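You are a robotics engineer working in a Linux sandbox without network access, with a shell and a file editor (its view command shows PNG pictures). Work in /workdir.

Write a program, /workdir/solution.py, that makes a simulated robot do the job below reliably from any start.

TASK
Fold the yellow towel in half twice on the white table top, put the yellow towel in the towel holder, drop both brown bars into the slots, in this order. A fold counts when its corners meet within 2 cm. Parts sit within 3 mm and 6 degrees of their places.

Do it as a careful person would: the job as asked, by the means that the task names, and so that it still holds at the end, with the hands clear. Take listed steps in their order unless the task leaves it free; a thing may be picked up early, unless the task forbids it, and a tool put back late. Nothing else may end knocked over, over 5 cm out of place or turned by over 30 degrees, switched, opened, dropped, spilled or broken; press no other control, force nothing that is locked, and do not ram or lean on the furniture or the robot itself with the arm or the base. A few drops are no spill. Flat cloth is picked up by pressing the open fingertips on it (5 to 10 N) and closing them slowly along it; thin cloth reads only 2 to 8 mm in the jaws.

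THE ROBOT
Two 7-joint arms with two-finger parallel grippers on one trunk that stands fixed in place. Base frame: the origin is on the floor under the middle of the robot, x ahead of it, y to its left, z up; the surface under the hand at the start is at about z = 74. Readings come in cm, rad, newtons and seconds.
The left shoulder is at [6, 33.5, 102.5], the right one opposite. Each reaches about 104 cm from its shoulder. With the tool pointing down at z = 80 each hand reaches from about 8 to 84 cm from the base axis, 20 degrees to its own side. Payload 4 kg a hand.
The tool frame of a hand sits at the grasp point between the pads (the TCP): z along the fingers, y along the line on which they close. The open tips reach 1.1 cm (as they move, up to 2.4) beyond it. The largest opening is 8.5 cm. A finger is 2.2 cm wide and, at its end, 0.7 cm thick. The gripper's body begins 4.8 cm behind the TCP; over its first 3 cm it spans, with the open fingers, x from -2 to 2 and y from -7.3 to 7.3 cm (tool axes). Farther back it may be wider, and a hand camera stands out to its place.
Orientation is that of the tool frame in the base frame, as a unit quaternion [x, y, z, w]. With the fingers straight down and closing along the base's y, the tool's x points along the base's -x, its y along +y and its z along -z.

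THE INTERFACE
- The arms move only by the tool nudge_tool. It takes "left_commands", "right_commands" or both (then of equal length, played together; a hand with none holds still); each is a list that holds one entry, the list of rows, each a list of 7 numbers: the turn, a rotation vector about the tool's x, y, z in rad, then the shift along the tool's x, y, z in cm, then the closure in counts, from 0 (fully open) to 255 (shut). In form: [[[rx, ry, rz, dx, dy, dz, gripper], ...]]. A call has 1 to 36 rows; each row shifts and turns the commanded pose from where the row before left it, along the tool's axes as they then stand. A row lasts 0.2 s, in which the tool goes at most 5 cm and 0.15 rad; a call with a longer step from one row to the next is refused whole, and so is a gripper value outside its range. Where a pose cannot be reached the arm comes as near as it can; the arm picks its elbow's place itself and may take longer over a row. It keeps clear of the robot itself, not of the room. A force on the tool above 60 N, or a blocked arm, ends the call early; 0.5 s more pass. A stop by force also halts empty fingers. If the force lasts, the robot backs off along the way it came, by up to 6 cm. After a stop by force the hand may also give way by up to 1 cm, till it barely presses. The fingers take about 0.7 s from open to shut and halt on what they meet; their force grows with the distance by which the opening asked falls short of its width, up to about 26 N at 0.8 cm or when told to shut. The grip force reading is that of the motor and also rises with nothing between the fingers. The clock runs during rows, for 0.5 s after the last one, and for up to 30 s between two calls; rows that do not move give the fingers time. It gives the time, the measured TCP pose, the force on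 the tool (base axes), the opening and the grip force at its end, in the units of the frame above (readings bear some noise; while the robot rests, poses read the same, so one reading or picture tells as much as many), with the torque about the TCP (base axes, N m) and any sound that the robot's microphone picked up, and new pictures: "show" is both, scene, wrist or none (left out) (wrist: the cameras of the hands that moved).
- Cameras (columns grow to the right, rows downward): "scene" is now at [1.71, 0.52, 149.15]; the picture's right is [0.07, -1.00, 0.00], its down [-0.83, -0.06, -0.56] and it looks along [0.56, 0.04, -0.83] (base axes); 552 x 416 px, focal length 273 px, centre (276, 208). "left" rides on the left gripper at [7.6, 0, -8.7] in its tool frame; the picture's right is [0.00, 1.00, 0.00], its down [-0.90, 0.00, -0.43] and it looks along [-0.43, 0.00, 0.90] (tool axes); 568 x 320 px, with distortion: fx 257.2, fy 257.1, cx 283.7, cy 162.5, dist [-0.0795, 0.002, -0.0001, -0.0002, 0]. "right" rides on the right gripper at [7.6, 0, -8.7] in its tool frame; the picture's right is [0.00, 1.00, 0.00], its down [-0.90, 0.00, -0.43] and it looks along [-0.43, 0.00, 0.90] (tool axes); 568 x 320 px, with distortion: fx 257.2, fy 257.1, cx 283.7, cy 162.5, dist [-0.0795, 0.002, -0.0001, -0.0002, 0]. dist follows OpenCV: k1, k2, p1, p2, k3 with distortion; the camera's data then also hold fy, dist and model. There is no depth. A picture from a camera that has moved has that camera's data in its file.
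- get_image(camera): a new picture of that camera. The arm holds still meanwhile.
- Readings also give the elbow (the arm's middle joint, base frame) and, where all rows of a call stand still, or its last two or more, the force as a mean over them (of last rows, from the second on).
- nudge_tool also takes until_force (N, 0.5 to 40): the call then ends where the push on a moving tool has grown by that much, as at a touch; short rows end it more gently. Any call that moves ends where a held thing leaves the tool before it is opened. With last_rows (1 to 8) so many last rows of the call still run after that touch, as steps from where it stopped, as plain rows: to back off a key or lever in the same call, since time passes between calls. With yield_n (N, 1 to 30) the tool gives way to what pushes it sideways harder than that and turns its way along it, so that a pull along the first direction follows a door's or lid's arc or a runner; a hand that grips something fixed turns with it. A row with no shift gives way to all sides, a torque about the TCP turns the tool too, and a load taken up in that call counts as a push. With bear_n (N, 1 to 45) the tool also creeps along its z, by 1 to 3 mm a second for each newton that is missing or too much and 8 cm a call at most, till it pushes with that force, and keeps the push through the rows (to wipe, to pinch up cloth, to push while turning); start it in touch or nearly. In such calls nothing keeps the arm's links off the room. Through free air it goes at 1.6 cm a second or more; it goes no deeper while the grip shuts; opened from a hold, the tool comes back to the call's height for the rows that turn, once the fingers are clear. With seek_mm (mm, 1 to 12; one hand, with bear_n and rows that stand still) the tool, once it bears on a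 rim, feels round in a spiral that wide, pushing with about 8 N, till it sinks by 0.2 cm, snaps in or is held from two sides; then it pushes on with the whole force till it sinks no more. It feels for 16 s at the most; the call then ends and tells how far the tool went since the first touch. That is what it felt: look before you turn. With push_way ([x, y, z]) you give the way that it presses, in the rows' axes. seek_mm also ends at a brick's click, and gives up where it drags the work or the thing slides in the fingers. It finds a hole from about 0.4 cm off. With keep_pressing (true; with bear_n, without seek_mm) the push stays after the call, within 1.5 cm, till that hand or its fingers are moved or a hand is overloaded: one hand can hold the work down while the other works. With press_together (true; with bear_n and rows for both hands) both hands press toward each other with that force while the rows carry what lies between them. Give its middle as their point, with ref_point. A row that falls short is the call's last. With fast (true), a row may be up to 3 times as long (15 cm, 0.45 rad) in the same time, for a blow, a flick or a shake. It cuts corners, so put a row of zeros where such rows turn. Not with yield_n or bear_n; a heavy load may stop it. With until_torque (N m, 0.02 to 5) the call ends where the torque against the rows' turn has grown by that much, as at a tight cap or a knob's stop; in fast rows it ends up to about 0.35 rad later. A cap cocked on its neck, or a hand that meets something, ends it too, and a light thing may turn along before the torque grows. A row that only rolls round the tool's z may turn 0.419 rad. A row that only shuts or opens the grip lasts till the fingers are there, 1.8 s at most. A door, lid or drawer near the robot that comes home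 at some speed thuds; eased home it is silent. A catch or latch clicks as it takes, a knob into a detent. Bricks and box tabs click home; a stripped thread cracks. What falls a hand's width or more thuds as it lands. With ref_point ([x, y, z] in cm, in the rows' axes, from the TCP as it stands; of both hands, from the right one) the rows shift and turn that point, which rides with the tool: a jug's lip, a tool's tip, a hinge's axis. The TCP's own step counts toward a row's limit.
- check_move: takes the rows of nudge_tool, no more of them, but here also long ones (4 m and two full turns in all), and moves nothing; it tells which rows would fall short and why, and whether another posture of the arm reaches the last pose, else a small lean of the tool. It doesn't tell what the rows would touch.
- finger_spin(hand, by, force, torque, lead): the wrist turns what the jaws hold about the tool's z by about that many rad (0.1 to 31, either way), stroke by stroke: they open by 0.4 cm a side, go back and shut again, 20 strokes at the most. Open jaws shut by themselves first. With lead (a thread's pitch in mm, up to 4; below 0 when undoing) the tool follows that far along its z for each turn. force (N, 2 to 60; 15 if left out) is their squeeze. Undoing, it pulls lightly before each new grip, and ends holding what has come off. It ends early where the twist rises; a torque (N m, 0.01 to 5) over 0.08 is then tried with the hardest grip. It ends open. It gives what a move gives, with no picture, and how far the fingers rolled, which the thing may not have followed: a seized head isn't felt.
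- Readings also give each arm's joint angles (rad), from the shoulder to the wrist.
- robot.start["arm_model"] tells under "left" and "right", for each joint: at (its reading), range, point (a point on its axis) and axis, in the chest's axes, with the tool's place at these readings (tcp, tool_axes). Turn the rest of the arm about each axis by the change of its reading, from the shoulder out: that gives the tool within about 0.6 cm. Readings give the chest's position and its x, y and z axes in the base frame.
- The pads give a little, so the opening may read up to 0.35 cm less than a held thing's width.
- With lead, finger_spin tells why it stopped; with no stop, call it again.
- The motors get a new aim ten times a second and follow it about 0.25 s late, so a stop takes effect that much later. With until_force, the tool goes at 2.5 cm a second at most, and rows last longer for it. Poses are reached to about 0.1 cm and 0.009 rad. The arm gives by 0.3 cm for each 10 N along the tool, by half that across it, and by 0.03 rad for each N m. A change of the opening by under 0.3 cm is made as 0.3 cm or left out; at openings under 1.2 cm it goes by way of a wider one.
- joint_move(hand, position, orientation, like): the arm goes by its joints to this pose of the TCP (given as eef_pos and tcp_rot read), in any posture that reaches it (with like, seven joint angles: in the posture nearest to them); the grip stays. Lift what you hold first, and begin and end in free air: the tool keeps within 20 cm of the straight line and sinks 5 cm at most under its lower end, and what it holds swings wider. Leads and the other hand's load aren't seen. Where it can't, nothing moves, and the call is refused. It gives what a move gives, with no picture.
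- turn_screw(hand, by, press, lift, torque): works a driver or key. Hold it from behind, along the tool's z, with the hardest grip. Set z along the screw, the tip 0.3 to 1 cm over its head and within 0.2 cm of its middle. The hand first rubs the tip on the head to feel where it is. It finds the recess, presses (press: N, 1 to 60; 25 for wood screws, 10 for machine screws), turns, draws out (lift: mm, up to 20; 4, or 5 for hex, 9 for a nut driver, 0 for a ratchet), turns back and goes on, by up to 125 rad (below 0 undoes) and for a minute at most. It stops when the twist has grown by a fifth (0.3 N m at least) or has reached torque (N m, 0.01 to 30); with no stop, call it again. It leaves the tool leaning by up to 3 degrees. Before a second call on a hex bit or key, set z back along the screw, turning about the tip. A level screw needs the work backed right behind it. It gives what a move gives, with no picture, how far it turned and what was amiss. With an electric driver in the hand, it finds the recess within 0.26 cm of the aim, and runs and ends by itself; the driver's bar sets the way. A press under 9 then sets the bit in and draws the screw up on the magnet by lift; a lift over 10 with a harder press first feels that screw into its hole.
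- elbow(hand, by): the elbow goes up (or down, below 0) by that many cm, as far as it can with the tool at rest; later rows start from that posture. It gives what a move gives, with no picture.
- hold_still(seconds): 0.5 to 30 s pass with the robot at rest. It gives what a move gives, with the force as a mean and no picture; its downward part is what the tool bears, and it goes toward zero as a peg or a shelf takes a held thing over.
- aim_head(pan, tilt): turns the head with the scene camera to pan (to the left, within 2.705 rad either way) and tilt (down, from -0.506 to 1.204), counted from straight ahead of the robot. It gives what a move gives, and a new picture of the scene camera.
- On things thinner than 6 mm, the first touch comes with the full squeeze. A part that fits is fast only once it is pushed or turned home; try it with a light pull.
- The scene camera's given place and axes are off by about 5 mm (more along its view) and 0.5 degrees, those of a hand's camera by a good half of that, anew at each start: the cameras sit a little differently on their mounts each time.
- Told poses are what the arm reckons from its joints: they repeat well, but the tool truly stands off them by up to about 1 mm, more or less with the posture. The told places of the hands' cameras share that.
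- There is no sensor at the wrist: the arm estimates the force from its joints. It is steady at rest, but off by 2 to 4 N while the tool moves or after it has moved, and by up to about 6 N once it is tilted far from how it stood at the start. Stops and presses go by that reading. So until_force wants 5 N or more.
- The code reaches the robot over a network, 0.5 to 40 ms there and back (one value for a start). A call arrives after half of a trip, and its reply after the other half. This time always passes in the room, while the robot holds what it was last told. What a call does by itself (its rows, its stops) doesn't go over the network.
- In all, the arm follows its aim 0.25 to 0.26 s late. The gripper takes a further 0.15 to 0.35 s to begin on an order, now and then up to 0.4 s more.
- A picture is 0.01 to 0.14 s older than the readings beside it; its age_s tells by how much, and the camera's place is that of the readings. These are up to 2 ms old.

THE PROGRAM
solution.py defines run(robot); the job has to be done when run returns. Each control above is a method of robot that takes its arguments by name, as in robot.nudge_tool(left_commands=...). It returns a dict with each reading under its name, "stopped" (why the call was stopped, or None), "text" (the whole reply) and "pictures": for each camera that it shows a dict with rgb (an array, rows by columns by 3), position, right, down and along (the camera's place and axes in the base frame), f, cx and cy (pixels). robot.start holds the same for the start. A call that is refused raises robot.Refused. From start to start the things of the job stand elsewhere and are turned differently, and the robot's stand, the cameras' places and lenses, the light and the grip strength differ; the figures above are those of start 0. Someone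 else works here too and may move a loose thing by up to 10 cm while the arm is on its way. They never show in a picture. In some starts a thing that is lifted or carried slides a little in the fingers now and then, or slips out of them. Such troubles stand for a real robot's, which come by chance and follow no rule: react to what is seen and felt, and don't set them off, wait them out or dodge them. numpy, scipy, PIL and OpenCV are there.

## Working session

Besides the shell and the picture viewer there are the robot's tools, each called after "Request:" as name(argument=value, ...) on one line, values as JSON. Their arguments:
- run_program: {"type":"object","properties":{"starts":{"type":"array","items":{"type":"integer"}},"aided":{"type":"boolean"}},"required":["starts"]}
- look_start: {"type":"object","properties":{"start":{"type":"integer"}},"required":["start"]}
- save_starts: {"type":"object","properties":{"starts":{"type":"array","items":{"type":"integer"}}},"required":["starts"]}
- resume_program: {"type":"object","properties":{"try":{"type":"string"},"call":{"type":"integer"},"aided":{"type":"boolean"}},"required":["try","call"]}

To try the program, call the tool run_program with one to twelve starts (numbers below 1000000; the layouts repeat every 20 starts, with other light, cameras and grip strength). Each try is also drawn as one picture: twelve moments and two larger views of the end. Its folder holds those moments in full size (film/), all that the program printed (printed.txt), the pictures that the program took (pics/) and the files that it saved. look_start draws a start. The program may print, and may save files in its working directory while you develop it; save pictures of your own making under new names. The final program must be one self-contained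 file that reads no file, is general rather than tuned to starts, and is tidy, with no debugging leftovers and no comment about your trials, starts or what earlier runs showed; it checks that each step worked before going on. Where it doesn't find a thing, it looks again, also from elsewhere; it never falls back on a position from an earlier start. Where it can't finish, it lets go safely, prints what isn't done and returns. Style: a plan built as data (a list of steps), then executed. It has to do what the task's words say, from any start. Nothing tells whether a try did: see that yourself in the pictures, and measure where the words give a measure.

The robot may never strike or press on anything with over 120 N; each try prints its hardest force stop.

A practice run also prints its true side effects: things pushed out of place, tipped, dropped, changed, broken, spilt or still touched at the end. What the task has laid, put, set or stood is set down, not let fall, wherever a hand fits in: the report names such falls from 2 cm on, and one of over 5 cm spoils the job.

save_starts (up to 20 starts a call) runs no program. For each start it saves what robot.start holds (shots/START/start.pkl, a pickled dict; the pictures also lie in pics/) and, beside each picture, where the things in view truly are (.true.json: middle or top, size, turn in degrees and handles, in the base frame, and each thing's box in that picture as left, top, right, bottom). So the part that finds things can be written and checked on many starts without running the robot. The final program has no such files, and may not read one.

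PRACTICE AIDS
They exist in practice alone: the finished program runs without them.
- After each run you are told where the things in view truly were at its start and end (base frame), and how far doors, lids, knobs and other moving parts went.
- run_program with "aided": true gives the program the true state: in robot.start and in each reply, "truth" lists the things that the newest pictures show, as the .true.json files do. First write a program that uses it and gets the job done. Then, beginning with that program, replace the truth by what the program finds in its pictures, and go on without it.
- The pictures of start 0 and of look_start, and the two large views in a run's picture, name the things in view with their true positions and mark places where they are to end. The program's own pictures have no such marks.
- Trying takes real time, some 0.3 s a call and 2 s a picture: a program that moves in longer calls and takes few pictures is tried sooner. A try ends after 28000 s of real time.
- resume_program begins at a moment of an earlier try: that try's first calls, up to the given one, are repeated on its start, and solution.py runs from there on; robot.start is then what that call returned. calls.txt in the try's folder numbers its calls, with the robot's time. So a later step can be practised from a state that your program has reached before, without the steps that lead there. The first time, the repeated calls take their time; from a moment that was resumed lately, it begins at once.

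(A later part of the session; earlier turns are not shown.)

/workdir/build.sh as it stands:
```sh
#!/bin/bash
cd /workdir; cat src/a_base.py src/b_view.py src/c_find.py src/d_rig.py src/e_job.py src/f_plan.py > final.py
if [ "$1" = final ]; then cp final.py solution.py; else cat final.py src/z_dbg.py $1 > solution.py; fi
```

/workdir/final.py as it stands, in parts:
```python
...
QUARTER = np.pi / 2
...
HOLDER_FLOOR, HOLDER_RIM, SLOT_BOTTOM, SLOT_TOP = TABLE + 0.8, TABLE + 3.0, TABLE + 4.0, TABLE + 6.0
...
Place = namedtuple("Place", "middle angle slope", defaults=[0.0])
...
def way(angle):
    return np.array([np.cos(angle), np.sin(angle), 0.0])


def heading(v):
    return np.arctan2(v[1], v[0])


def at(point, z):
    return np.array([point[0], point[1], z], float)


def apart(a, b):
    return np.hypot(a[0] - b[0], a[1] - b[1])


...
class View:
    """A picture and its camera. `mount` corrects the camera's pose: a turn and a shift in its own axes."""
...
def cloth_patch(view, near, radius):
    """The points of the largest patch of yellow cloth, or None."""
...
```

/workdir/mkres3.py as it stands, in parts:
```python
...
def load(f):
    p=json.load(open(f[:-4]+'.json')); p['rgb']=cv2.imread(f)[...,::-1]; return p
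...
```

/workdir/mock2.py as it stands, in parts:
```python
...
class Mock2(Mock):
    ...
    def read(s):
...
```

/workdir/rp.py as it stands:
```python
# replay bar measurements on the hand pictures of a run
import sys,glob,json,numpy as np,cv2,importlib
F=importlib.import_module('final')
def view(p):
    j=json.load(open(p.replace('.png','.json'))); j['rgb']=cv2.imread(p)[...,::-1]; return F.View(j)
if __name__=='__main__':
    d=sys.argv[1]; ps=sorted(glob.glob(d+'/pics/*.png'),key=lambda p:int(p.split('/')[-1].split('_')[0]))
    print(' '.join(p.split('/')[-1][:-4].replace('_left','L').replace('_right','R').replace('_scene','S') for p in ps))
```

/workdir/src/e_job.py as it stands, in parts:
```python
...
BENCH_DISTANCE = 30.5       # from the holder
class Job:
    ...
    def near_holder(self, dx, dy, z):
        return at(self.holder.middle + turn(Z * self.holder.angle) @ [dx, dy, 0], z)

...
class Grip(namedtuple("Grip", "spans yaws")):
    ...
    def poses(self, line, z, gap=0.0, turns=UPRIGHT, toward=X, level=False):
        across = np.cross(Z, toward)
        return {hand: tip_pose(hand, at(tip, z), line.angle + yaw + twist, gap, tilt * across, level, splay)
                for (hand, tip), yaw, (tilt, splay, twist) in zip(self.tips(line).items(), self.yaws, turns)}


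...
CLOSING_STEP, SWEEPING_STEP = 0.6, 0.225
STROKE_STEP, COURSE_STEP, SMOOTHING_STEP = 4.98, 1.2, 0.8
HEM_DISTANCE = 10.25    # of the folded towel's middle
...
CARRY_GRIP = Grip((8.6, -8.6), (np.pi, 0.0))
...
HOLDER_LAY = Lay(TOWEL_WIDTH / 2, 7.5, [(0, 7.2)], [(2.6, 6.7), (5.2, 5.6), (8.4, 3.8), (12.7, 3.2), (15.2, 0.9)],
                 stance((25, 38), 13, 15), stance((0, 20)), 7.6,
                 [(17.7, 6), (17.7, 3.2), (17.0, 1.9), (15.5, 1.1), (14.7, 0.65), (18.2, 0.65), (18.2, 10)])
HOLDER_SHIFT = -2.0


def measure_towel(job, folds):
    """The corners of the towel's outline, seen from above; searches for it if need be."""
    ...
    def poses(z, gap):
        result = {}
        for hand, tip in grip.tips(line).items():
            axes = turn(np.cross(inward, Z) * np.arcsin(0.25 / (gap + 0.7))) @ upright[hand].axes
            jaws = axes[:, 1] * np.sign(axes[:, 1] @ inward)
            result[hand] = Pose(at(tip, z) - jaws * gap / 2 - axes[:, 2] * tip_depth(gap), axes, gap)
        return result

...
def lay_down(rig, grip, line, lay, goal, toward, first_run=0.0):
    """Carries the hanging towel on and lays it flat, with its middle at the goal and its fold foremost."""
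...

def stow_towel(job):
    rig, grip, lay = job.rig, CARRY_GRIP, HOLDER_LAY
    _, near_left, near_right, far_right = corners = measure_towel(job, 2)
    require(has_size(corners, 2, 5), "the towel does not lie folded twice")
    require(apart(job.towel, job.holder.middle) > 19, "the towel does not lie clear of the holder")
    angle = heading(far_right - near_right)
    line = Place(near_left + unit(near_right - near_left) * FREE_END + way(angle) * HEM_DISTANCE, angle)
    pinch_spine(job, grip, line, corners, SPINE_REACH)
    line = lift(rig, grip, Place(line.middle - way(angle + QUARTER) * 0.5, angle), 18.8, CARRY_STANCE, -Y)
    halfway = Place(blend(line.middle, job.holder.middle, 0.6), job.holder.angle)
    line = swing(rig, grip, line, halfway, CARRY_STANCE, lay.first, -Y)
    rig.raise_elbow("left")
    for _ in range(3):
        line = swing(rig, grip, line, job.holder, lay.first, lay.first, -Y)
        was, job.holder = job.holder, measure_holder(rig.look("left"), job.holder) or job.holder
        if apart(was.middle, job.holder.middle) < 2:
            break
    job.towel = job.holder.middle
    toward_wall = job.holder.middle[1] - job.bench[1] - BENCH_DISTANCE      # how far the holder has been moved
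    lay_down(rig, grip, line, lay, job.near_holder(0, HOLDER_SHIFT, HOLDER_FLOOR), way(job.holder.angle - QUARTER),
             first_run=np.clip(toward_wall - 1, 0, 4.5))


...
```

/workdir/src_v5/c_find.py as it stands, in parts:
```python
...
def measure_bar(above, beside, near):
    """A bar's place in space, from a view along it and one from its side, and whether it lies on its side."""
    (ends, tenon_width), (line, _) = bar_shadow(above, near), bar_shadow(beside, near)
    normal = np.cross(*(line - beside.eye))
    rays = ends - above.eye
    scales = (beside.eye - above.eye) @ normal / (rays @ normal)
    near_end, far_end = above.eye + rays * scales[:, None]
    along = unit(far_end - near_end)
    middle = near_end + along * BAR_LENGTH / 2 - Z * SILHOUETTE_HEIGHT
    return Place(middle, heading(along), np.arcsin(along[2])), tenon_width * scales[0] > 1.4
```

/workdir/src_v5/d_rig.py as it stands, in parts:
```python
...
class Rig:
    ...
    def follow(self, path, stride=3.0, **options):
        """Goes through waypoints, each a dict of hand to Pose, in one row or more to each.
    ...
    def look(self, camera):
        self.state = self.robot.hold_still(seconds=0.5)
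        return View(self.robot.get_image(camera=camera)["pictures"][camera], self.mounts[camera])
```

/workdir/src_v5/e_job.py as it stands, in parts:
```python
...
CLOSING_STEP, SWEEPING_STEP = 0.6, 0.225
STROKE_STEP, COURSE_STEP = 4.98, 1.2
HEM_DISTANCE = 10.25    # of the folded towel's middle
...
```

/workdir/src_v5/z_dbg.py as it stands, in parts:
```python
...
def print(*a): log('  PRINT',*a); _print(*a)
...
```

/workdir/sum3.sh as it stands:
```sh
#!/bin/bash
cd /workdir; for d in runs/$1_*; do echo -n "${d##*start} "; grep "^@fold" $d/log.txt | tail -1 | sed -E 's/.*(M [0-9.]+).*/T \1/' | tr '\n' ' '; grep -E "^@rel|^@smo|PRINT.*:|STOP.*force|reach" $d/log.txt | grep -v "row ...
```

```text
truly, at the end (base frame, cm): yellow towel middle [43.8, 33.0, 75.3], its own corners [[34.1, 40.5, 75.3], [33.1, 38.5, 74.9], [33.9, 40.0, 75.0], [34.0, 40.0, 75.2]], 26% lying open; towel holder top [44.0, 35.5, 74.8], turned 90.0 degrees; towel holder middle [44.0, 35.5, 77.0], turned -90.0 degrees; teal mailer middle [38.5, -61.0, 74.1], turned -90.0 degrees; teal mailer front wall middle [30.5, -61.0, 74.1], turned to 0.0 degrees (shut 90.0, open 0.0); teal mailer left outer wall middle [38.5, -49.7, 74.1], turned to -0.0 degrees (shut 90.0, open 0.0); teal mailer left front ear middle [30.6, -50.4, 74.1], turned to -0.0 degrees (shut 90.0, open 0.0); teal mailer back wall middle [46.6, -61.0, 74.1], turned to -0.0 degrees (shut 90.0, open 0.0); teal mailer left wall top middle [38.5, -46.7, 74.1], turned to 0.0 degrees (shut 90.0, open 0.0); teal mailer left back ear middle [46.4, -50.4, 74.1], turned to 0.0 degrees (shut 90.0, open 0.0); teal mailer left inner wall middle [38.5, -43.8, 74.1], turned to 0.0 degrees (shut 90.0, open 0.0); teal mailer right outer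 wall middle [38.5, -72.2, 74.1], turned to -0.0 degrees (shut 90.0, open 0.0); teal mailer right front ear middle [30.6, -71.6, 74.1], turned to -0.0 degrees (shut 90.0, open 0.0); teal mailer right back ear middle [46.4, -71.6, 74.1], turned to 0.0 degrees (shut 90.0, open 0.0); teal mailer right wall top middle [38.5, -75.2, 74.1], turned to 0.0 degrees (shut 90.0, open 0.0); teal mailer lid middle [54.5, -61.0, 74.1], turned to -0.0 degrees (shut 90.0, open 0.0)
truly, parts that move: teal mailer left inner wall turns from 90 (shut) to 0 (open) degrees: 0 at the start, 0 to 0 on the way, 0 at the end; teal mailer left wall top turns from 90 (shut) to 0 (open) degrees: 0 at the start, 0 to 0 on the way, 0 at the end; teal mailer left back ear turns from 90 (shut) to 0 (open) degrees: 0 at the start, 0 to 0 on the way, 0 at the end; teal mailer left outer wall turns from 90 (shut) to 0 (open) degrees: -0 at the start, -0 to -0 on the way, -0 at the end; teal mailer left lid wing turns from 90 (shut) to 0 (open) degrees: 0 at the start, 0 to 0 on the way, 0 at the end; teal mailer front wall turns from 90 (shut) to 0 (open) degrees: 0 at the start, 0 to 0 on the way, 0 at the end; teal mailer left front ear turns from 90 (shut) to 0 (open) degrees: -0 at the start, -0 to -0 on the way, -0 at the end; teal mailer back wall turns from 90 (shut) to 0 (open) degrees: -0 at the start, -0 to -0 on the way, -0 at the end
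Done.

start 317: the program ran to its end; ended at 212 s after 109 calls; force stops 0; side effects: none; picture: runs/156_start317/film.png
truly, at the start (base frame, cm): yellow towel middle [51.5, -1.2, 74.1], its own corners [[61.2, 22.4, 74.1], [32.8, 15.8, 74.1], [41.8, -24.5, 74.1], [70.4, -18.3, 74.1]], 100% lying open; white table top top [58.5, -21.5, 74.0], turned 90.0 degrees; towel holder top [44.0, 35.5, 74.8], turned 90.0 degrees; holder bar middle [52.3, -28.2, 75.0], turned 177.0 degrees; holder bar middle [44.3, -38.1, 75.0], turned 167.0 degrees; towel holder middle [44.0, 35.5, 77.0], turned -90.0 degrees; teal mailer left inner wall middle [38.5, -43.8, 74.1], turned to 0.0 degrees (shut 90.0, open 0.0); teal mailer left wall top middle [38.5, -46.7, 74.1], turned to 0.0 degrees (shut 90.0, open 0.0); teal mailer left back ear middle [46.4, -50.4, 74.1], turned to 0.0 degrees (shut 90.0, open 0.0); teal mailer left outer wall middle [38.5, -49.7, 74.1], turned to -0.0 degrees (shut 90.0, open 0.0); teal mailer left lid wing middle [54.6, -51.6, 74.1], turned to 0.0 degrees (shut 90.0, open 0.0); teal mailer left front ear middle [30.6, -50.4, 74.1], turned to -0.0 degrees (shut 90.0, open 0.0)
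truly, at the end (base frame, cm): yellow towel middle [44.2, 33.6, 75.2], its own corners [[33.7, 40.2, 75.4], [33.8, 39.7, 74.9], [33.8, 39.8, 75.0], [33.9, 39.9, 75.2]], 25% lying open; towel holder top [43.9, 35.3, 74.8], turned 90.0 degrees; towel holder middle [43.9, 35.3, 77.0], turned -90.0 degrees; teal mailer middle [38.5, -61.0, 74.1], turned -90.0 degrees; teal mailer front wall middle [30.5, -61.0, 74.1], turned to 0.0 degrees (shut 90.0, open 0.0); teal mailer left outer wall middle [38.5, -49.7, 74.1], turned to -0.0 degrees (shut 90.0, open 0.0); teal mailer left front ear middle [30.6, -50.4, 74.1], turned to -0.0 degrees (shut 90.0, open 0.0); teal mailer back wall middle [46.6, -61.0, 74.1], turned to -0.0 degrees (shut 90.0, open 0.0); teal mailer left wall top middle [38.5, -46.7, 74.1], turned to 0.0 degrees (shut 90.0, open 0.0); teal mailer left back ear middle [46.4, -50.4, 74.1], turned to 0.0 degrees (shut 90.0, open 0.0); teal mailer left inner wall middle [38.5, -43.8, 74.1], turned to 0.0 degrees (shut 90.0, open 0.0); teal mailer right outer wall middle [38.5, -72.2, 74.1], turned to -0.0 degrees (shut 90.0, open 0.0); teal mailer right front ear middle [30.6, -71.6, 74.1], turned to -0.0 degrees (shut 90.0, open 0.0); teal mailer right back ear middle [46.4, -71.6, 74.1], turned to 0.0 degrees (shut 90.0, open 0.0); teal mailer right wall top middle [38.5, -75.2, 74.1], turned to 0.0 degrees (shut 90.0, open 0.0); teal mailer lid middle [54.5, -61.0, 74.1], turned to -0.0 degrees (shut 90.0, open 0.0)
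truly, parts that move: teal mailer left inner wall turns from 90 (shut) to 0 (open) degrees: 0 at the start, 0 to 0 on the way, 0 at the end; teal mailer left wall top turns from 90 (shut) to 0 (open) degrees: 0 at the start, 0 to 0 on the way, 0 at the end; teal mailer left back ear turns from 90 (shut) to 0 (open) degrees: 0 at the start, 0 to 0 on the way, 0 at the end; teal mailer left outer wall turns from 90 (shut) to 0 (open) degrees: -0 at the start, -0 to -0 on the way, -0 at the end; teal mailer left lid wing turns from 90 (shut) to 0 (open) degrees: 0 at the start, 0 to 0 on the way, 0 at the end; teal mailer left front ear turns from 90 (shut) to 0 (open) degrees: -0 at the start, -0 to -0 on the way, -0 at the end; teal mailer front wall turns from 90 (shut) to 0 (open) degrees: 0 at the start, 0 to 0 on the way, 0 at the end; teal mailer back wall turns from 90 (shut) to 0 (open) degrees: -0 at the start, -0 to -0 on the way, -0 at the end
Done.

start 318: the program ran to its end; ended at 222 s after 109 calls; force stops 0; side effects: none; picture: runs/156_start318/film.png
truly, at the start (base frame, cm): yellow towel middle [38.2, 4.9, 74.1], its own corners [[54.9, 24.1, 74.1], [25.8, 27.1, 74.1], [21.5, -14.0, 74.1], [50.6, -17.4, 74.1]], 100% lying open; white table top top [53.5, -16.5, 74.0], turned 90.0 degrees; towel holder top [39.0, 40.5, 74.8], turned 90.0 degrees; holder bar middle [48.7, -23.0, 75.0], turned 176.0 degrees; holder bar middle [47.7, -30.1, 75.0], turned -177.0 degrees; towel holder middle [39.0, 40.5, 77.0], turned -90.0 degrees; teal mailer left inner wall middle [33.5, -38.8, 74.1], turned to 0.0 degrees (shut 90.0, open 0.0)
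truly, at the end (base frame, cm): yellow towel middle [39.0, 38.5, 75.3], its own corners [[29.2, 45.5, 75.8], [28.9, 45.0, 74.9], [29.1, 45.1, 75.0], [29.3, 45.5, 75.5]], 25% lying open; towel holder top [39.0, 40.5, 74.8], turned 90.0 degrees; towel holder middle [39.0, 40.5, 77.0], turned -90.0 degrees; teal mailer middle [33.5, -56.0, 74.1], turned -90.0 degrees; teal mailer back wall middle [41.6, -56.0, 74.1], turned to -0.0 degrees (shut 90.0, open 0.0); teal mailer right outer wall middle [33.5, -67.3, 74.1], turned to -0.0 degrees (shut 90.0, open 0.0); teal mailer right back ear middle [41.4, -66.6, 74.1], turned to 0.0 degrees (shut 90.0, open 0.0); teal mailer front wall middle [25.5, -56.0, 74.1], turned to 0.0 degrees (shut 90.0, open 0.0); teal mailer right wall top middle [33.5, -70.2, 74.1], turned to 0.0 degrees (shut 90.0, open 0.0); teal mailer left outer wall middle [33.5, -44.7, 74.1], turned to -0.0 degrees (shut 90.0, open 0.0); teal mailer right front ear middle [25.6, -66.6, 74.1], turned to -0.0 degrees (shut 90.0, open 0.0); teal mailer lid middle [49.4, -56.0, 74.1], turned to -0.0 degrees (shut 90.0, open 0.0); teal mailer left back ear middle [41.4, -45.4, 74.1], turned to 0.0 degrees (shut 90.0, open 0.0); teal mailer right inner wall middle [33.5, -73.2, 74.1], turned to 0.0 degrees (shut 90.0, open 0.0); teal mailer right lid wing middle [49.6, -65.4, 74.1], turned to 0.0 degrees (shut 90.0, open 0.0); teal mailer left front ear middle [25.6, -45.4, 74.1], turned to -0.0 degrees (shut 90.0, open 0.0)
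truly, parts that move: teal mailer left inner wall turns from 90 (shut) to 0 (open) degrees: 0 at the start, 0 to 0 on the way, 0 at the end; teal mailer back wall turns from 90 (shut) to 0 (open) degrees: -0 at the start, -0 to -0 on the way, -0 at the end; teal mailer front wall turns from 90 (shut) to 0 (open) degrees: 0 at the start, 0 to 0 on the way, 0 at the end; teal mailer left outer wall turns from 90 (shut) to 0 (open) degrees: -0 at the start, -0 to -0 on the way, -0 at the end; teal mailer lid turns from 90 (shut) to 0 (open) degrees: -0 at the start, -0 to -0 on the way, -0 at the end; teal mailer left back ear turns from 90 (shut) to 0 (open) degrees: 0 at the start, 0 to 0 on the way, 0 at the end; teal mailer right lid wing turns from 90 (shut) to 0 (open) degrees: 0 at the start, 0 to 0 on the way, 0 at the end; teal mailer left front ear turns from 90 (shut) to 0 (open) degrees: -0 at the start, -0 to -0 on the way, -0 at the end
Done.

start 319: the program ran to its end; ended at 208 s after 109 calls; force stops 0; side effects: none; picture: runs/156_start319/film.png
truly, at the start (base frame, cm): yellow towel middle [51.5, -7.7, 74.1], its own corners [[64.4, 14.3, 74.1], [35.2, 11.8, 74.1], [38.6, -29.4, 74.1], [67.8, -27.3, 74.1]], 100% lying open; white table top top [68.5, -26.5, 74.0], turned 90.0 degrees; towel holder top [54.0, 30.5, 74.8], turned 90.0 degrees; holder bar middle [63.5, -36.1, 75.0], turned 171.0 degrees; holder bar middle [63.6, -43.4, 75.0], turned -178.0 degrees; teal mailer left inner wall middle [48.5, -48.8, 74.1], turned to 0.0 degrees (shut 90.0, open 0.0); teal mailer left wall top middle [48.5, -51.7, 74.1], turned to 0.0 degrees (shut 90.0, open 0.0); teal mailer left back ear middle [56.4, -55.4, 74.1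], turned to 0.0 degrees (shut 90.0, open 0.0); teal mailer left outer wall middle [48.5, -54.7, 74.1], turned to -0.0 degrees (shut 90.0, open 0.0); teal mailer left lid wing middle [64.6, -56.6, 74.1], turned to 0.0 degrees (shut 90.0, open 0.0); teal mailer left front ear middle [40.6, -55.4, 74.1], turned to -0.0 degrees (shut 90.0, open 0.0); towel holder middle [54.0, 30.5, 77.0], turned -90.0 degrees; teal mailer back wall middle [56.6, -66.0, 74.1], turned to -0.0 degrees (shut 90.0, open 0.0); teal mailer middle [48.5, -66.0, 74.1], turned -90.0 degrees; teal mailer lid middle [64.5, -66.0, 74.1], turned to -0.0 degrees (shut 90.0, open 0.0)
truly, at the end (base frame, cm): yellow towel middle [53.9, 29.9, 75.3], its own corners [[42.9, 35.6, 75.4], [43.2, 35.2, 74.9], [43.3, 35.3, 75.0], [43.1, 35.5, 75.2]], 25% lying open; towel holder top [54.0, 30.5, 74.8], turned 90.0 degrees; holder bar middle [63.6, -43.4, 75.0], turned -178.0 degrees; towel holder middle [54.0, 30.5, 77.0], turned -90.0 degrees; teal mailer left front ear middle [40.6, -55.4, 74.1], turned to -0.0 degrees (shut 90.0, open 0.0); teal mailer front wall middle [40.5, -66.0, 74.1], turned to 0.0 degrees (shut 90.0, open 0.0); teal mailer left outer wall middle [48.5, -54.7, 74.1], turned to -0.0 degrees (shut 90.0, open 0.0); teal mailer left wall top middle [48.5, -51.7, 74.1], turned to 0.0 degrees (shut 90.0, open 0.0); teal mailer middle [48.5, -66.0, 74.1], turned -90.0 degrees; teal mailer left inner wall middle [48.5, -48.8, 74.1], turned to 0.0 degrees (shut 90.0, open 0.0); teal mailer right front ear middle [40.6, -76.6, 74.1], turned to -0.0 degrees (shut 90.0, open 0.0); teal mailer left back ear middle [56.4, -55.4, 74.1], turned to 0.0 degrees (shut 90.0, open 0.0); teal mailer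 back wall middle [56.6, -66.0, 74.1], turned to -0.0 degrees (shut 90.0, open 0.0); teal mailer right outer wall middle [48.5, -77.2, 74.1], turned to -0.0 degrees (shut 90.0, open 0.0); teal mailer right wall top middle [48.5, -80.2, 74.1], turned to 0.0 degrees (shut 90.0, open 0.0); teal mailer right back ear middle [56.4, -76.6, 74.1], turned to 0.0 degrees (shut 90.0, open 0.0)
truly, parts that move: teal mailer left inner wall turns from 90 (shut) to 0 (open) degrees: 0 at the start, 0 to 0 on the way, 0 at the end; teal mailer left wall top turns from 90 (shut) to 0 (open) degrees: 0 at the start, 0 to 0 on the way, 0 at the end; teal mailer left back ear turns from 90 (shut) to 0 (open) degrees: 0 at the start, 0 to 0 on the way, 0 at the end; teal mailer left outer wall turns from 90 (shut) to 0 (open) degrees: -0 at the start, -0 to -0 on the way, -0 at the end; teal mailer left lid wing turns from 90 (shut) to 0 (open) degrees: 0 at the start, 0 to 0 on the way, 0 at the end; teal mailer left front ear turns from 90 (shut) to 0 (open) degrees: -0 at the start, -0 to -0 on the way, -0 at the end; teal mailer back wall turns from 90 (shut) to 0 (open) degrees: -0 at the start, -0 to -0 on the way, -0 at the end; teal mailer lid turns from 90 (shut) to 0 (open) degrees: -0 at the start, -0 to -0 on the way, -0 at the end
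Done.

start 300: the program ran to its end; ended at 213 s after 109 calls; force stops 0; side effects: none; picture: runs/156_start300/film.png
truly, at the start (base frame, cm): yellow towel middle [60.0, -1.5, 74.1], its own corners [[74.7, 19.3, 74.1], [45.4, 19.3, 74.1], [45.3, -22.1, 74.1], [74.6, -22.4, 74.1]], 99% lying open; white table top top [73.5, -21.5, 74.0], turned 90.0 degrees; towel holder top [59.0, 35.5, 74.8], turned 90.0 degrees; holder bar middle [58.5, -27.9, 75.0], turned -179.0 degrees; holder bar middle [60.3, -37.8, 75.0], turned 179.0 degrees; towel holder middle [59.0, 35.5, 77.0], turned -90.0 degrees; teal mailer left inner wall middle [53.5, -43.8, 74.1], turned to 0.0 degrees (shut 90.0, open 0.0); teal mailer left wall top middle [53.5, -46.8, 74.1], turned to 0.0 degrees (shut 90.0, open 0.0); teal mailer left outer wall middle [53.5, -49.7, 74.1], turned to -0.0 degrees (shut 90.0, open 0.0); teal mailer left front ear middle [45.6, -50.4, 74.1], turned to -0.0 degrees (shut 90.0, open 0.0); teal mailer left back ear middle [61.4, -50.4, 74.1], turned to 0.0 degrees (shut 90.0, open 0.0)
truly, at the end (base frame, cm): yellow towel middle [58.4, 34.8, 75.2], its own corners [[47.7, 40.9, 75.3], [47.7, 40.4, 74.9], [48.0, 40.7, 75.0], [47.9, 40.8, 75.2]], 25% lying open; towel holder top [59.0, 35.3, 74.8], turned 90.0 degrees; towel holder middle [59.0, 35.3, 77.0], turned -90.0 degrees; teal mailer front wall middle [45.5, -61.0, 74.1], turned to 0.0 degrees (shut 90.0, open 0.0); teal mailer left front ear middle [45.6, -50.4, 74.1], turned to -0.0 degrees (shut 90.0, open 0.0); teal mailer right front ear middle [45.6, -71.6, 74.1], turned to -0.0 degrees (shut 90.0, open 0.0); teal mailer middle [53.5, -61.0, 74.1], turned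 -90.0 degrees; teal mailer left outer wall middle [53.5, -49.7, 74.1], turned to -0.0 degrees (shut 90.0, open 0.0); teal mailer left wall top middle [53.5, -46.8, 74.1], turned to 0.0 degrees (shut 90.0, open 0.0); teal mailer left inner wall middle [53.5, -43.8, 74.1], turned to 0.0 degrees (shut 90.0, open 0.0); teal mailer right outer wall middle [53.5, -72.3, 74.1], turned to -0.0 degrees (shut 90.0, open 0.0); teal mailer right wall top middle [53.5, -75.2, 74.1], turned to 0.0 degrees (shut 90.0, open 0.0); teal mailer back wall middle [61.6, -61.0, 74.1], turned to -0.0 degrees (shut 90.0, open 0.0); teal mailer left back ear middle [61.4, -50.4, 74.1], turned to 0.0 degrees (shut 90.0, open 0.0); teal mailer right inner wall middle [53.5, -78.2, 74.1], turned to 0.0 degrees (shut 90.0, open 0.0); teal mailer right back ear middle [61.4, -71.6, 74.1], turned to 0.0 degrees (shut 90.0, open 0.0)
truly, parts that move: teal mailer left inner wall turns from 90 (shut) to 0 (open) degrees: 0 at the start, 0 to 0 on the way, 0 at the end; teal mailer left wall top turns from 90 (shut) to 0 (open) degrees: 0 at the start, 0 to 0 on the way, 0 at the end; teal mailer left outer wall turns from 90 (shut) to 0 (open) degrees: -0 at the start, -0 to -0 on the way, -0 at the end; teal mailer left front ear turns from 90 (shut) to 0 (open) degrees: -0 at the start, -0 to -0 on the way, -0 at the end; teal mailer left back ear turns from 90 (shut) to 0 (open) degrees: 0 at the start, 0 to 0 on the way, 0 at the end; teal mailer front wall turns from 90 (shut) to 0 (open) degrees: 0 at the start, 0 to 0 on the way, 0 at the end; teal mailer right front ear turns from 90 (shut) to 0 (open) degrees: -0 at the start, -0 to -0 on the way, -0 at the end; teal mailer right outer wall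 turns from 90 (shut) to 0 (open) degrees: -0 at the start, -0 to -0 on the way, -0 at the end
Done.

start 304: the program ran to its end; ended at 212 s after 109 calls; force stops 0; side effects: none; picture: runs/156_start304/film.png
truly, at the start (base frame, cm): yellow towel middle [45.0, -6.5, 74.1], its own corners [[59.6, 14.3, 74.1], [30.4, 14.3, 74.1], [30.4, -27.1, 74.1], [59.7, -27.4, 74.1]], 99% lying open; white table top top [58.5, -26.5, 74.0], turned 90.0 degrees; towel holder top [44.0, 30.5, 74.8], turned 90.0 degrees; holder bar middle [41.3, -28.9, 75.0], turned 180.0 degrees; holder bar middle [40.6, -39.2, 75.0], turned 151.0 degrees; towel holder middle [44.0, 30.5, 77.0], turned -90.0 degrees; teal mailer left inner wall middle [38.5, -48.8, 74.1], turned to 0.0 degrees (shut 90.0, open 0.0); teal mailer left wall top middle [38.5, -51.7, 74.1], turned to 0.0 degrees (shut 90.0, open 0.0); teal mailer left back ear middle [46.4, -55.4, 74.1], turned to 0.0 degrees (shut 90.0, open 0.0); teal mailer left outer wall middle [38.5, -54.7, 74.1], turned to -0.0 degrees (shut 90.0, open 0.0); teal mailer left lid wing middle [54.6, -56.6, 74.1], turned to 0.0 degrees (shut 90.0, open 0.0)
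truly, at the end (base frame, cm): yellow towel middle [43.3, 30.1, 75.2], its own corners [[32.4, 35.6, 75.4], [32.6, 35.2, 74.9], [33.0, 35.9, 75.0], [32.9, 36.0, 75.2]], 26% lying open; towel holder top [44.0, 30.5, 74.8], turned 90.0 degrees; holder bar middle [40.6, -39.2, 75.0], turned 151.0 degrees; towel holder middle [44.0, 30.5, 77.0], turned -90.0 degrees; teal mailer left outer wall middle [38.5, -54.7, 74.1], turned to -0.0 degrees (shut 90.0, open 0.0); teal mailer left front ear middle [30.6, -55.4, 74.1], turned to -0.0 degrees (shut 90.0, open 0.0); teal mailer left wall top middle [38.5, -51.7, 74.1], turned to 0.0 degrees (shut 90.0, open 0.0); teal mailer middle [38.5, -66.0, 74.1], turned -90.0 degrees; teal mailer left inner wall middle [38.5, -48.8, 74.1], turned to 0.0 degrees (shut 90.0, open 0.0); teal mailer front wall middle [30.5, -66.0, 74.1], turned to 0.0 degrees (shut 90.0, open 0.0); teal mailer left back ear middle [46.4, -55.4, 74.1], turned to 0.0 degrees (shut 90.0, open 0.0); teal mailer back wall middle [46.6, -66.0, 74.1], turned to -0.0 degrees (shut 90.0, open 0.0); teal mailer left lid wing middle [54.6, -56.6, 74.1], turned to 0.0 degrees (shut 90.0, open 0.0); teal mailer right front ear middle [30.6, -76.6, 74.1], turned to -0.0 degrees (shut 90.0, open 0.0); teal mailer right outer wall middle [38.5, -77.2, 74.1], turned to -0.0 degrees (shut 90.0, open 0.0); teal mailer lid middle [54.5, -66.0, 74.1], turned to -0.0 degrees (shut 90.0, open 0.0)
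truly, parts that move: teal mailer left inner wall turns from 90 (shut) to 0 (open) degrees: 0 at the start, 0 to 0 on the way, 0 at the end; teal mailer left wall top turns from 90 (shut) to 0 (open) degrees: 0 at the start, 0 to 0 on the way, 0 at the end; teal mailer left back ear turns from 90 (shut) to 0 (open) degrees: 0 at the start, 0 to 0 on the way, 0 at the end; teal mailer left outer wall turns from 90 (shut) to 0 (open) degrees: -0 at the start, -0 to -0 on the way, -0 at the end; teal mailer left lid wing turns from 90 (shut) to 0 (open) degrees: 0 at the start, 0 to 0 on the way, 0 at the end; teal mailer left front ear turns from 90 (shut) to 0 (open) degrees: -0 at the start, -0 to -0 on the way, -0 at the end; teal mailer front wall turns from 90 (shut) to 0 (open) degrees: 0 at the start, 0 to 0 on the way, 0 at the end; teal mailer back wall turns from 90 (shut) to 0 (open) degrees: -0 at the start, -0 to -0 on the way, -0 at the end
Done.
```

```bash
cd /workdir && ./sum3.sh 156
```

```text
300 T M 1.1 @rel y [-6.2,-5.9,5.7,5.9] top 3.5 o 0.22 M 0.5 Hy 35.5 @smo y [-8.3,-6.8,5.6,7.5] top 2.4 o 0.25 M 0.6 Hy 35.3 
304 T M 1.1 @rel y [-6.1,-4.8,5.4,5.6] top 3.3 o 0.21 M 0.7 Hy 30.5 @smo y [-8.5,-6.7,5.1,7.7] top 1.4 o 0.26 M 0.9 Hy 30.5 
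310 T M 1.1 @rel y [-8.5,-8.0,5.4,5.6] top 2.8 o 0.25 M 0.6 Hy 25.5 @smo y [-10.7,-8.7,3.4,5.4] top 2.3 o 0.25 M 0.5 Hy 25.5 
311 T M 1.3 @rel y [-6.3,-6.0,5.5,5.5] top 3.6 o 0.22 M 0.5 Hy 35.5 @smo y [-8.1,-6.7,5.8,6.5] top 2.4 o 0.24 M 1.0 Hy 35.4 
312 T M 0.9 @rel y [-8.2,-7.7,5.5,5.7] top 2.8 o 0.25 M 0.5 Hy 40.5 @smo y [-10.7,-8.8,2.8,5.2] top 2.6 o 0.25 M 0.5 Hy 40.3 
313 T M 1.1 @rel y [-5.9,-5.2,5.6,6.1] top 3.7 o 0.21 M 0.7 Hy 30.5 @smo y [-7.8,-6.9,5.3,7.6] top 2.0 o 0.25 M 0.8 Hy 30.5 
314 T M 1.4 @rel y [-5.8,-5.4,5.6,5.9] top 3.5 o 0.21 M 0.7 Hy 35.5 @smo y [-7.7,-7.1,5.1,7.3] top 2.1 o 0.24 M 0.7 Hy 35.5 
315 T M 1.1 @rel y [-5.9,-5.2,5.8,6.2] top 3.4 o 0.2 M 0.6 Hy 40.5 @smo y [-7.2,-4.1,7.3,8.2] top 2.6 o 0.23 M 0.6 Hy 40.3 
316 T M 1.3 @rel y [-7.5,-7.2,5.2,5.9] top 3.2 o 0.25 M 1.7 Hy 35.5 @smo y [-9.7,-9.3,4.4,5.0] top 2.0 o 0.26 M 2.3 Hy 35.5 
317 T M 1.2 @rel y [-7.6,-7.1,5.7,5.9] top 3.2 o 0.24 M 0.6 Hy 35.5 @smo y [-9.2,-8.2,4.9,5.7] top 2.0 o 0.25 M 0.7 Hy 35.3 
318 T M 1.2 @rel y [-8.1,-7.3,5.5,5.6] top 3.1 o 0.24 M 0.8 Hy 40.5 @smo y [-9.3,-8.8,4.7,5.0] top 2.0 o 0.25 M 1.1 Hy 40.5 
319 T M 1.0 @rel y [-5.9,-4.9,5.3,5.5] top 3.7 o 0.2 M 0.7 Hy 30.5 @smo y [-7.5,-7.2,5.1,7.4] top 2.2 o 0.25 M 0.7 Hy 30.5 
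```

```bash
cd /workdir && sed -n '/put the towel/,$p' runs/156_start316/log.txt | cut -c1-200; echo; sed -n '/put the towel/,$p' runs/156_start317/log.txt | cut -c1-200; python3 rp.py runs/156_start316; grep -h "hang" runs/156_*/log.txt | awk 'NR%3==0' | cut -c1-150
```

```text
#74 t=137 put the towel in the holder
 #78 towel sides [20.8,15.0,21.0,15.0] mid-err [0.0,-0.1] own [[0.3,0.1,-0.2],[0.6,-0.2,-0.4],[-0.2,-1.1,-0.5]] F1 0.4 1.2 M 1.3 top 75.9
   #86 gaps 0.84 0.8 17.0 22.8
   #88 hang [[0.6,-0.1,-0.6],[0.8,-0.4,-0.7],[-0.1,-1.1,0.4]] gaps 0.64 0.76 12.9 21.8
   #90 left hand out of reach, approached as far as the arm can: row 1
@rel y [-7.5,-7.2,5.2,5.9] top 3.2 o 0.25 M 1.7 Hy 35.5
@smo y [-9.7,-9.3,4.4,5.0] top 2.0 o 0.26 M 2.3 Hy 35.5
@F 87.2
 #108 holder [0.02,0.02] 0.14 -90.0 [44.0,35.5]
 #108 stowed True M 2.3 mid [-0.2,-2.5] top 76.8
  PRINT Done.

#74 t=137 put the towel in the holder
 #78 towel sides [20.7,15.0,21.3,15.2] mid-err [-0.1,-0.2] own [[0.4,0.0,-0.2],[0.5,-0.3,-0.4],[0.0,-1.1,-0.5]] F1 0.4 0.9 M 1.2 top 75.7
   #86 gaps 0.76 0.72 29.6 20.1
   #88 hang [[0.3,-0.2,-0.2],[0.5,-0.4,-0.4],[0.4,-1.1,-0.6]] gaps 0.68 0.68 27.3 18.2
   #90 left hand out of reach, approached as far as the arm can: row 1
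@rel y [-7.6,-7.1,5.7,5.9] top 3.2 o 0.24 M 0.6 Hy 35.5
@smo y [-9.2,-8.2,4.9,5.7] top 2.0 o 0.25 M 0.7 Hy 35.3
@F 87.1
 #108 holder [-0.02,0.02] 0.44 -90.0 [43.9,35.3]
 #108 stowed True M 0.7 mid [0.3,-1.7] top 76.8
  PRINT Done.
000S 000L 000R 003S 007L 010L 014L 017L 021L 023S 029L 032L 039R 041R 050R 058L 062L 066L 073R 075R 084R 091L 096L 099L 106R 108R 114L 122R 125R 132L 133S
   #88 hang [[0.3,-0.3,-0.1],[0.7,-0.9,-0.3],[0.4,-1.4,-0.7]] gaps 0.59 0.74 20.8 31.2
   #88 hang [[1.2,-1.0,-0.8],[1.6,-2.0,-0.8],[1.6,-2.2,-1.0]] gaps 1.25 1.09 19.8 18.9
   #88 hang [[0.2,-0.2,-0.1],[0.5,-1.0,-0.3],[0.3,-1.4,-0.5]] gaps 0.72 0.72 36.5 26.0
   #88 hang [[0.2,-0.1,-0.2],[0.6,-0.8,-0.3],[0.3,-0.9,-0.7]] gaps 0.71 0.69 15.7 25.3
   #88 hang [[0.1,-0.3,0.0],[0.5,-0.9,-0.2],[0.3,-1.1,-0.4]] gaps 0.63 0.76 18.0 23.1
   #88 hang [[0.4,-0.3,-0.1],[0.5,-0.9,-0.4],[0.4,-1.6,-0.6]] gaps 0.72 0.72 32.1 17.9
   #88 hang [[0.3,-0.1,-0.2],[0.7,-0.4,-0.3],[0.4,-0.5,-0.6]] gaps 0.53 0.63 32.5 24.8
   #88 hang [[0.3,-0.5,-0.1],[0.6,-0.9,-0.3],[0.3,-1.1,-0.5]] gaps 0.68 0.68 26.0 24.6
   #88 hang [[0.6,-0.1,-0.6],[0.8,-0.4,-0.7],[-0.1,-1.1,0.4]] gaps 0.64 0.76 12.9 21.8
   #88 hang [[0.3,-0.2,-0.2],[0.5,-0.4,-0.4],[0.4,-1.1,-0.6]] gaps 0.68 0.68 27.3 18.2
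   #88 hang [[0.0,-0.5,-0.4],[0.2,-1.2,-0.6],[0.2,-1.4,-0.7]] gaps 0.73 0.75 31.7 21.9
   #88 hang [[0.2,-0.4,-0.2],[0.5,-0.7,-0.4],[0.4,-1.4,-0.6]] gaps 0.76 0.76 19.8 12.9
```

```bash
cd /workdir && cat > t60.py <<'EOF'
import glob,re,json,cv2,numpy as np,final as F
from mkres3 import load
for d in sorted(glob.glob('runs/156_*')):
    log=open(d+'/log.txt').read(); m=re.search(r'@rel y (\S+) top (\S+) o (\S+)',log); y=np.array(eval(m[1]))
    H=eval(re.findall(r'holder \S+ \S+ \S+ (\[\S+\])',log)[0])
    fs=sorted(glob.glob(d+'/pics/*right.png')); v=F.View(load(fs[-3]))
    p=F.cloth_patch(v,F.at(H,F.HOLDER_FLOOR+1),16); r=-(p[:,1]-H[1])
    print(d[-3:],fs[-3][-13:-10],'true w %.1f'%(y[2:].mean()-y[:2].mean()),m[3],'ptp %.1f'%np.ptp(r),'std-width %.1f'%(r.std()*12**.5),'mid',(p.mean(0)[:2]-H).round(1),'area %.0f'%(len(p)*.09))
EOF
python3 t60.py
```

```text
Traceback (most recent call last):
  File "/workdir/t60.py", line 7, in <module>
    p=F.cloth_patch(v,F.at(H,F.HOLDER_FLOOR+1),16); r=-(p[:,1]-H[1])
                                                        ~^^^^^
TypeError: 'NoneType' object is not subscriptable
```

```bash
cd /workdir && ls runs/156_start300/pics/*right.png | tail -4; sed -i 's/fs\[-3\]/fs[-2]/g' t60.py; python3 t60.py
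```

```text
runs/156_start300/pics/106_right.png
runs/156_start300/pics/108_right.png
runs/156_start300/pics/123_right.png
runs/156_start300/pics/125_right.png
300 123 true w 11.9 0.22 ptp 11.7 std-width 11.6 mid [-0.7 -0.4] area 228
304 121 true w 10.9 0.21 ptp 12.0 std-width 11.5 mid [-0.7 -0.2] area 216
310 122 true w 13.8 0.25 ptp 14.1 std-width 13.6 mid [-0.8 -1.7] area 268
311 123 true w 11.7 0.22 ptp 12.0 std-width 11.9 mid [-0.9 -0.2] area 225
312 123 true w 13.5 0.25 ptp 14.1 std-width 13.7 mid [-0.4 -1. ] area 269
313 123 true w 11.4 0.21 ptp 12.0 std-width 11.5 mid [-0.8 -0.3] area 226
314 123 true w 11.3 0.21 ptp 11.1 std-width 11.0 mid [-0.7  0.2] area 205
315 123 true w 11.6 0.2 ptp 11.4 std-width 11.2 mid [0.3 0.3] area 222
316 122 true w 12.9 0.25 ptp 13.8 std-width 13.4 mid [-0.6 -1.3] area 268
317 123 true w 13.2 0.24 ptp 13.8 std-width 13.5 mid [ 0.1 -1.3] area 267
318 123 true w 13.2 0.24 ptp 13.8 std-width 13.6 mid [-0.3 -1.1] area 273
319 123 true w 10.8 0.2 ptp 11.1 std-width 10.8 mid [-0.7  0.4] area 188
```

```bash
cd /workdir && cp src_v5/e_job.py src/e_job.py && python3 - <<'EOF'
p='src/e_job.py'; s=open(p).read()
def rep(a,b):
    global s
    assert s.count(a)==1,a
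    s=s.replace(a,b)
rep('STROKE_STEP, COURSE_STEP = 4.98, 1.2','STROKE_STEP, COURSE_STEP, SMOOTHING_STEP = 4.98, 1.2, 0.8')
rep('''HOLDER_SHIFT = -2.0
''','''HOLDER_SHIFT = -2.0
ARCHED_WIDTH = 12.7
SMOOTHING = [(4.5, 6), (4.5, 3.2), (3.8, 1.9), (2.3, 1.1), (1.5, 0.65), (5.0, 0.65), (5.0, 10)]     # (run, height)
''')
rep('''def stow_towel(job):
''','''def smooth_towel(job, toward):
    """If the pinch has left an arch in the cloth, the shut fingers tip it over backward and draw it out."""
    middle, angle, _ = job.holder
    patch = cloth_patch(job.rig.look("right"), at(middle, HOLDER_FLOOR + 1), 16)
    if patch is not None and apart(patch.mean(0), middle) < 2.5 and np.ptp(patch @ toward) < ARCHED_WIDTH:
        job.rig.follow([CARRY_GRIP.poses(Place(middle + toward * run, angle), HOLDER_FLOOR + height, 0.0,
                                         HOLDER_LAY.last, toward) for run, height in SMOOTHING], SMOOTHING_STEP)


def stow_towel(job):
''')
rep('''    job.towel = job.holder.middle
    toward_wall = job.holder.middle[1] - job.bench[1] - BENCH_DISTANCE      # how far the holder has been moved
    lay_down(rig, grip, line, lay, job.near_holder(0, HOLDER_SHIFT, HOLDER_FLOOR), way(job.holder.angle - QUARTER),
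             first_run=np.clip(toward_wall - 1, 0, 4.5))
''','''    job.towel, toward = job.holder.middle, way(job.holder.angle - QUARTER)
    moved_to_wall = job.holder.middle[1] - job.bench[1] - BENCH_DISTANCE
    lay_down(rig, grip, line, lay, job.near_holder(0, HOLDER_SHIFT, HOLDER_FLOOR), toward,
             first_run=np.clip(moved_to_wall - 1, 0, 4.5))
    smooth_towel(job, toward)
''')
rep('''    return Place(middle, heading(along), np.arcsin(along[2]))''','''XX''') if False else None
open(p,'w').write(s)
EOF
tail -c 300 src/c_find.py | cat -A | tail -3; head -2 src/d_rig.py | cat -A
```

```text
    along = unit(far_end - near_end)$
    middle = near_end + along * BAR_LENGTH / 2 - Z * SILHOUETTE_HEIGHT$
    return Place(middle, heading(along), np.arcsin(along[2])), tenon_width * scales[0] > 1.4$
$
# ---------------------------------------------------------------- moving the arms$
```

```bash
cd /workdir && echo >> src/c_find.py && ./build.sh final && awk 'length>120' solution.py; diff final_v5.py solution.py; python3 mock2.py 0 7 2 2>&1 | tail -5; cp solution.py final_v6.py; md5sum solution.py
```

```text
393a394
> 
660c661
< STROKE_STEP, COURSE_STEP = 4.98, 1.2
---
> STROKE_STEP, COURSE_STEP, SMOOTHING_STEP = 4.98, 1.2, 0.8
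680a682,683
> ARCHED_WIDTH = 12.7
> SMOOTHING = [(4.5, 6), (4.5, 3.2), (3.8, 1.9), (2.3, 1.1), (1.5, 0.65), (5.0, 0.65), (5.0, 10)]     # (run, height)
854a858,866
> def smooth_towel(job, toward):
>     """If the pinch has left an arch in the cloth, the shut fingers tip it over backward and draw it out."""
>     middle, angle, _ = job.holder
>     patch = cloth_patch(job.rig.look("right"), at(middle, HOLDER_FLOOR + 1), 16)
>     if patch is not None and apart(patch.mean(0), middle) < 2.5 and np.ptp(patch @ toward) < ARCHED_WIDTH:
>         job.rig.follow([CARRY_GRIP.poses(Place(middle + toward * run, angle), HOLDER_FLOOR + height, 0.0,
>                                          HOLDER_LAY.last, toward) for run, height in SMOOTHING], SMOOTHING_STEP)
> 
> 
872,875c884,888
<     job.towel = job.holder.middle
<     toward_wall = job.holder.middle[1] - job.bench[1] - BENCH_DISTANCE      # how far the holder has been moved
<     lay_down(rig, grip, line, lay, job.near_holder(0, HOLDER_SHIFT, HOLDER_FLOOR), way(job.holder.angle - QUARTER),
<              first_run=np.clip(toward_wall - 1, 0, 4.5))
---
>     job.towel, toward = job.holder.middle, way(job.holder.angle - QUARTER)
>     moved_to_wall = job.holder.middle[1] - job.bench[1] - BENCH_DISTANCE
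>     lay_down(rig, grip, line, lay, job.near_holder(0, HOLDER_SHIFT, HOLDER_FLOOR), toward,
>              first_run=np.clip(moved_to_wall - 1, 0, 4.5))
>     smooth_towel(job, toward)
0 [59.  35.5] t 279 calls 219 [[6.02, -0.04, 2.39], [-6.0, -0.02, 2.39]] fold_twice[c11 ey0 l4:0.3 t25] stow_towel[c12 ey4 l6:0.3 t55]
Done.
7 [54.  25.5] t 279 calls 219 [[6.01, 0.0, 2.39], [-5.99, 0.01, 2.39]] stow_towel[c13 ey9 l6:0.3 t43]
Done.
2 [39.  35.5] t 278 calls 219 [[6.0, -0.06, 2.39], [-6.01, -0.01, 2.39]] stow_towel[c13 ey5 l4:0.5 t43] slot_bar[c21 ey0 l4:0.1 t7]
27bd12a991bc2cc8b55ec1e112918748  solution.py
```

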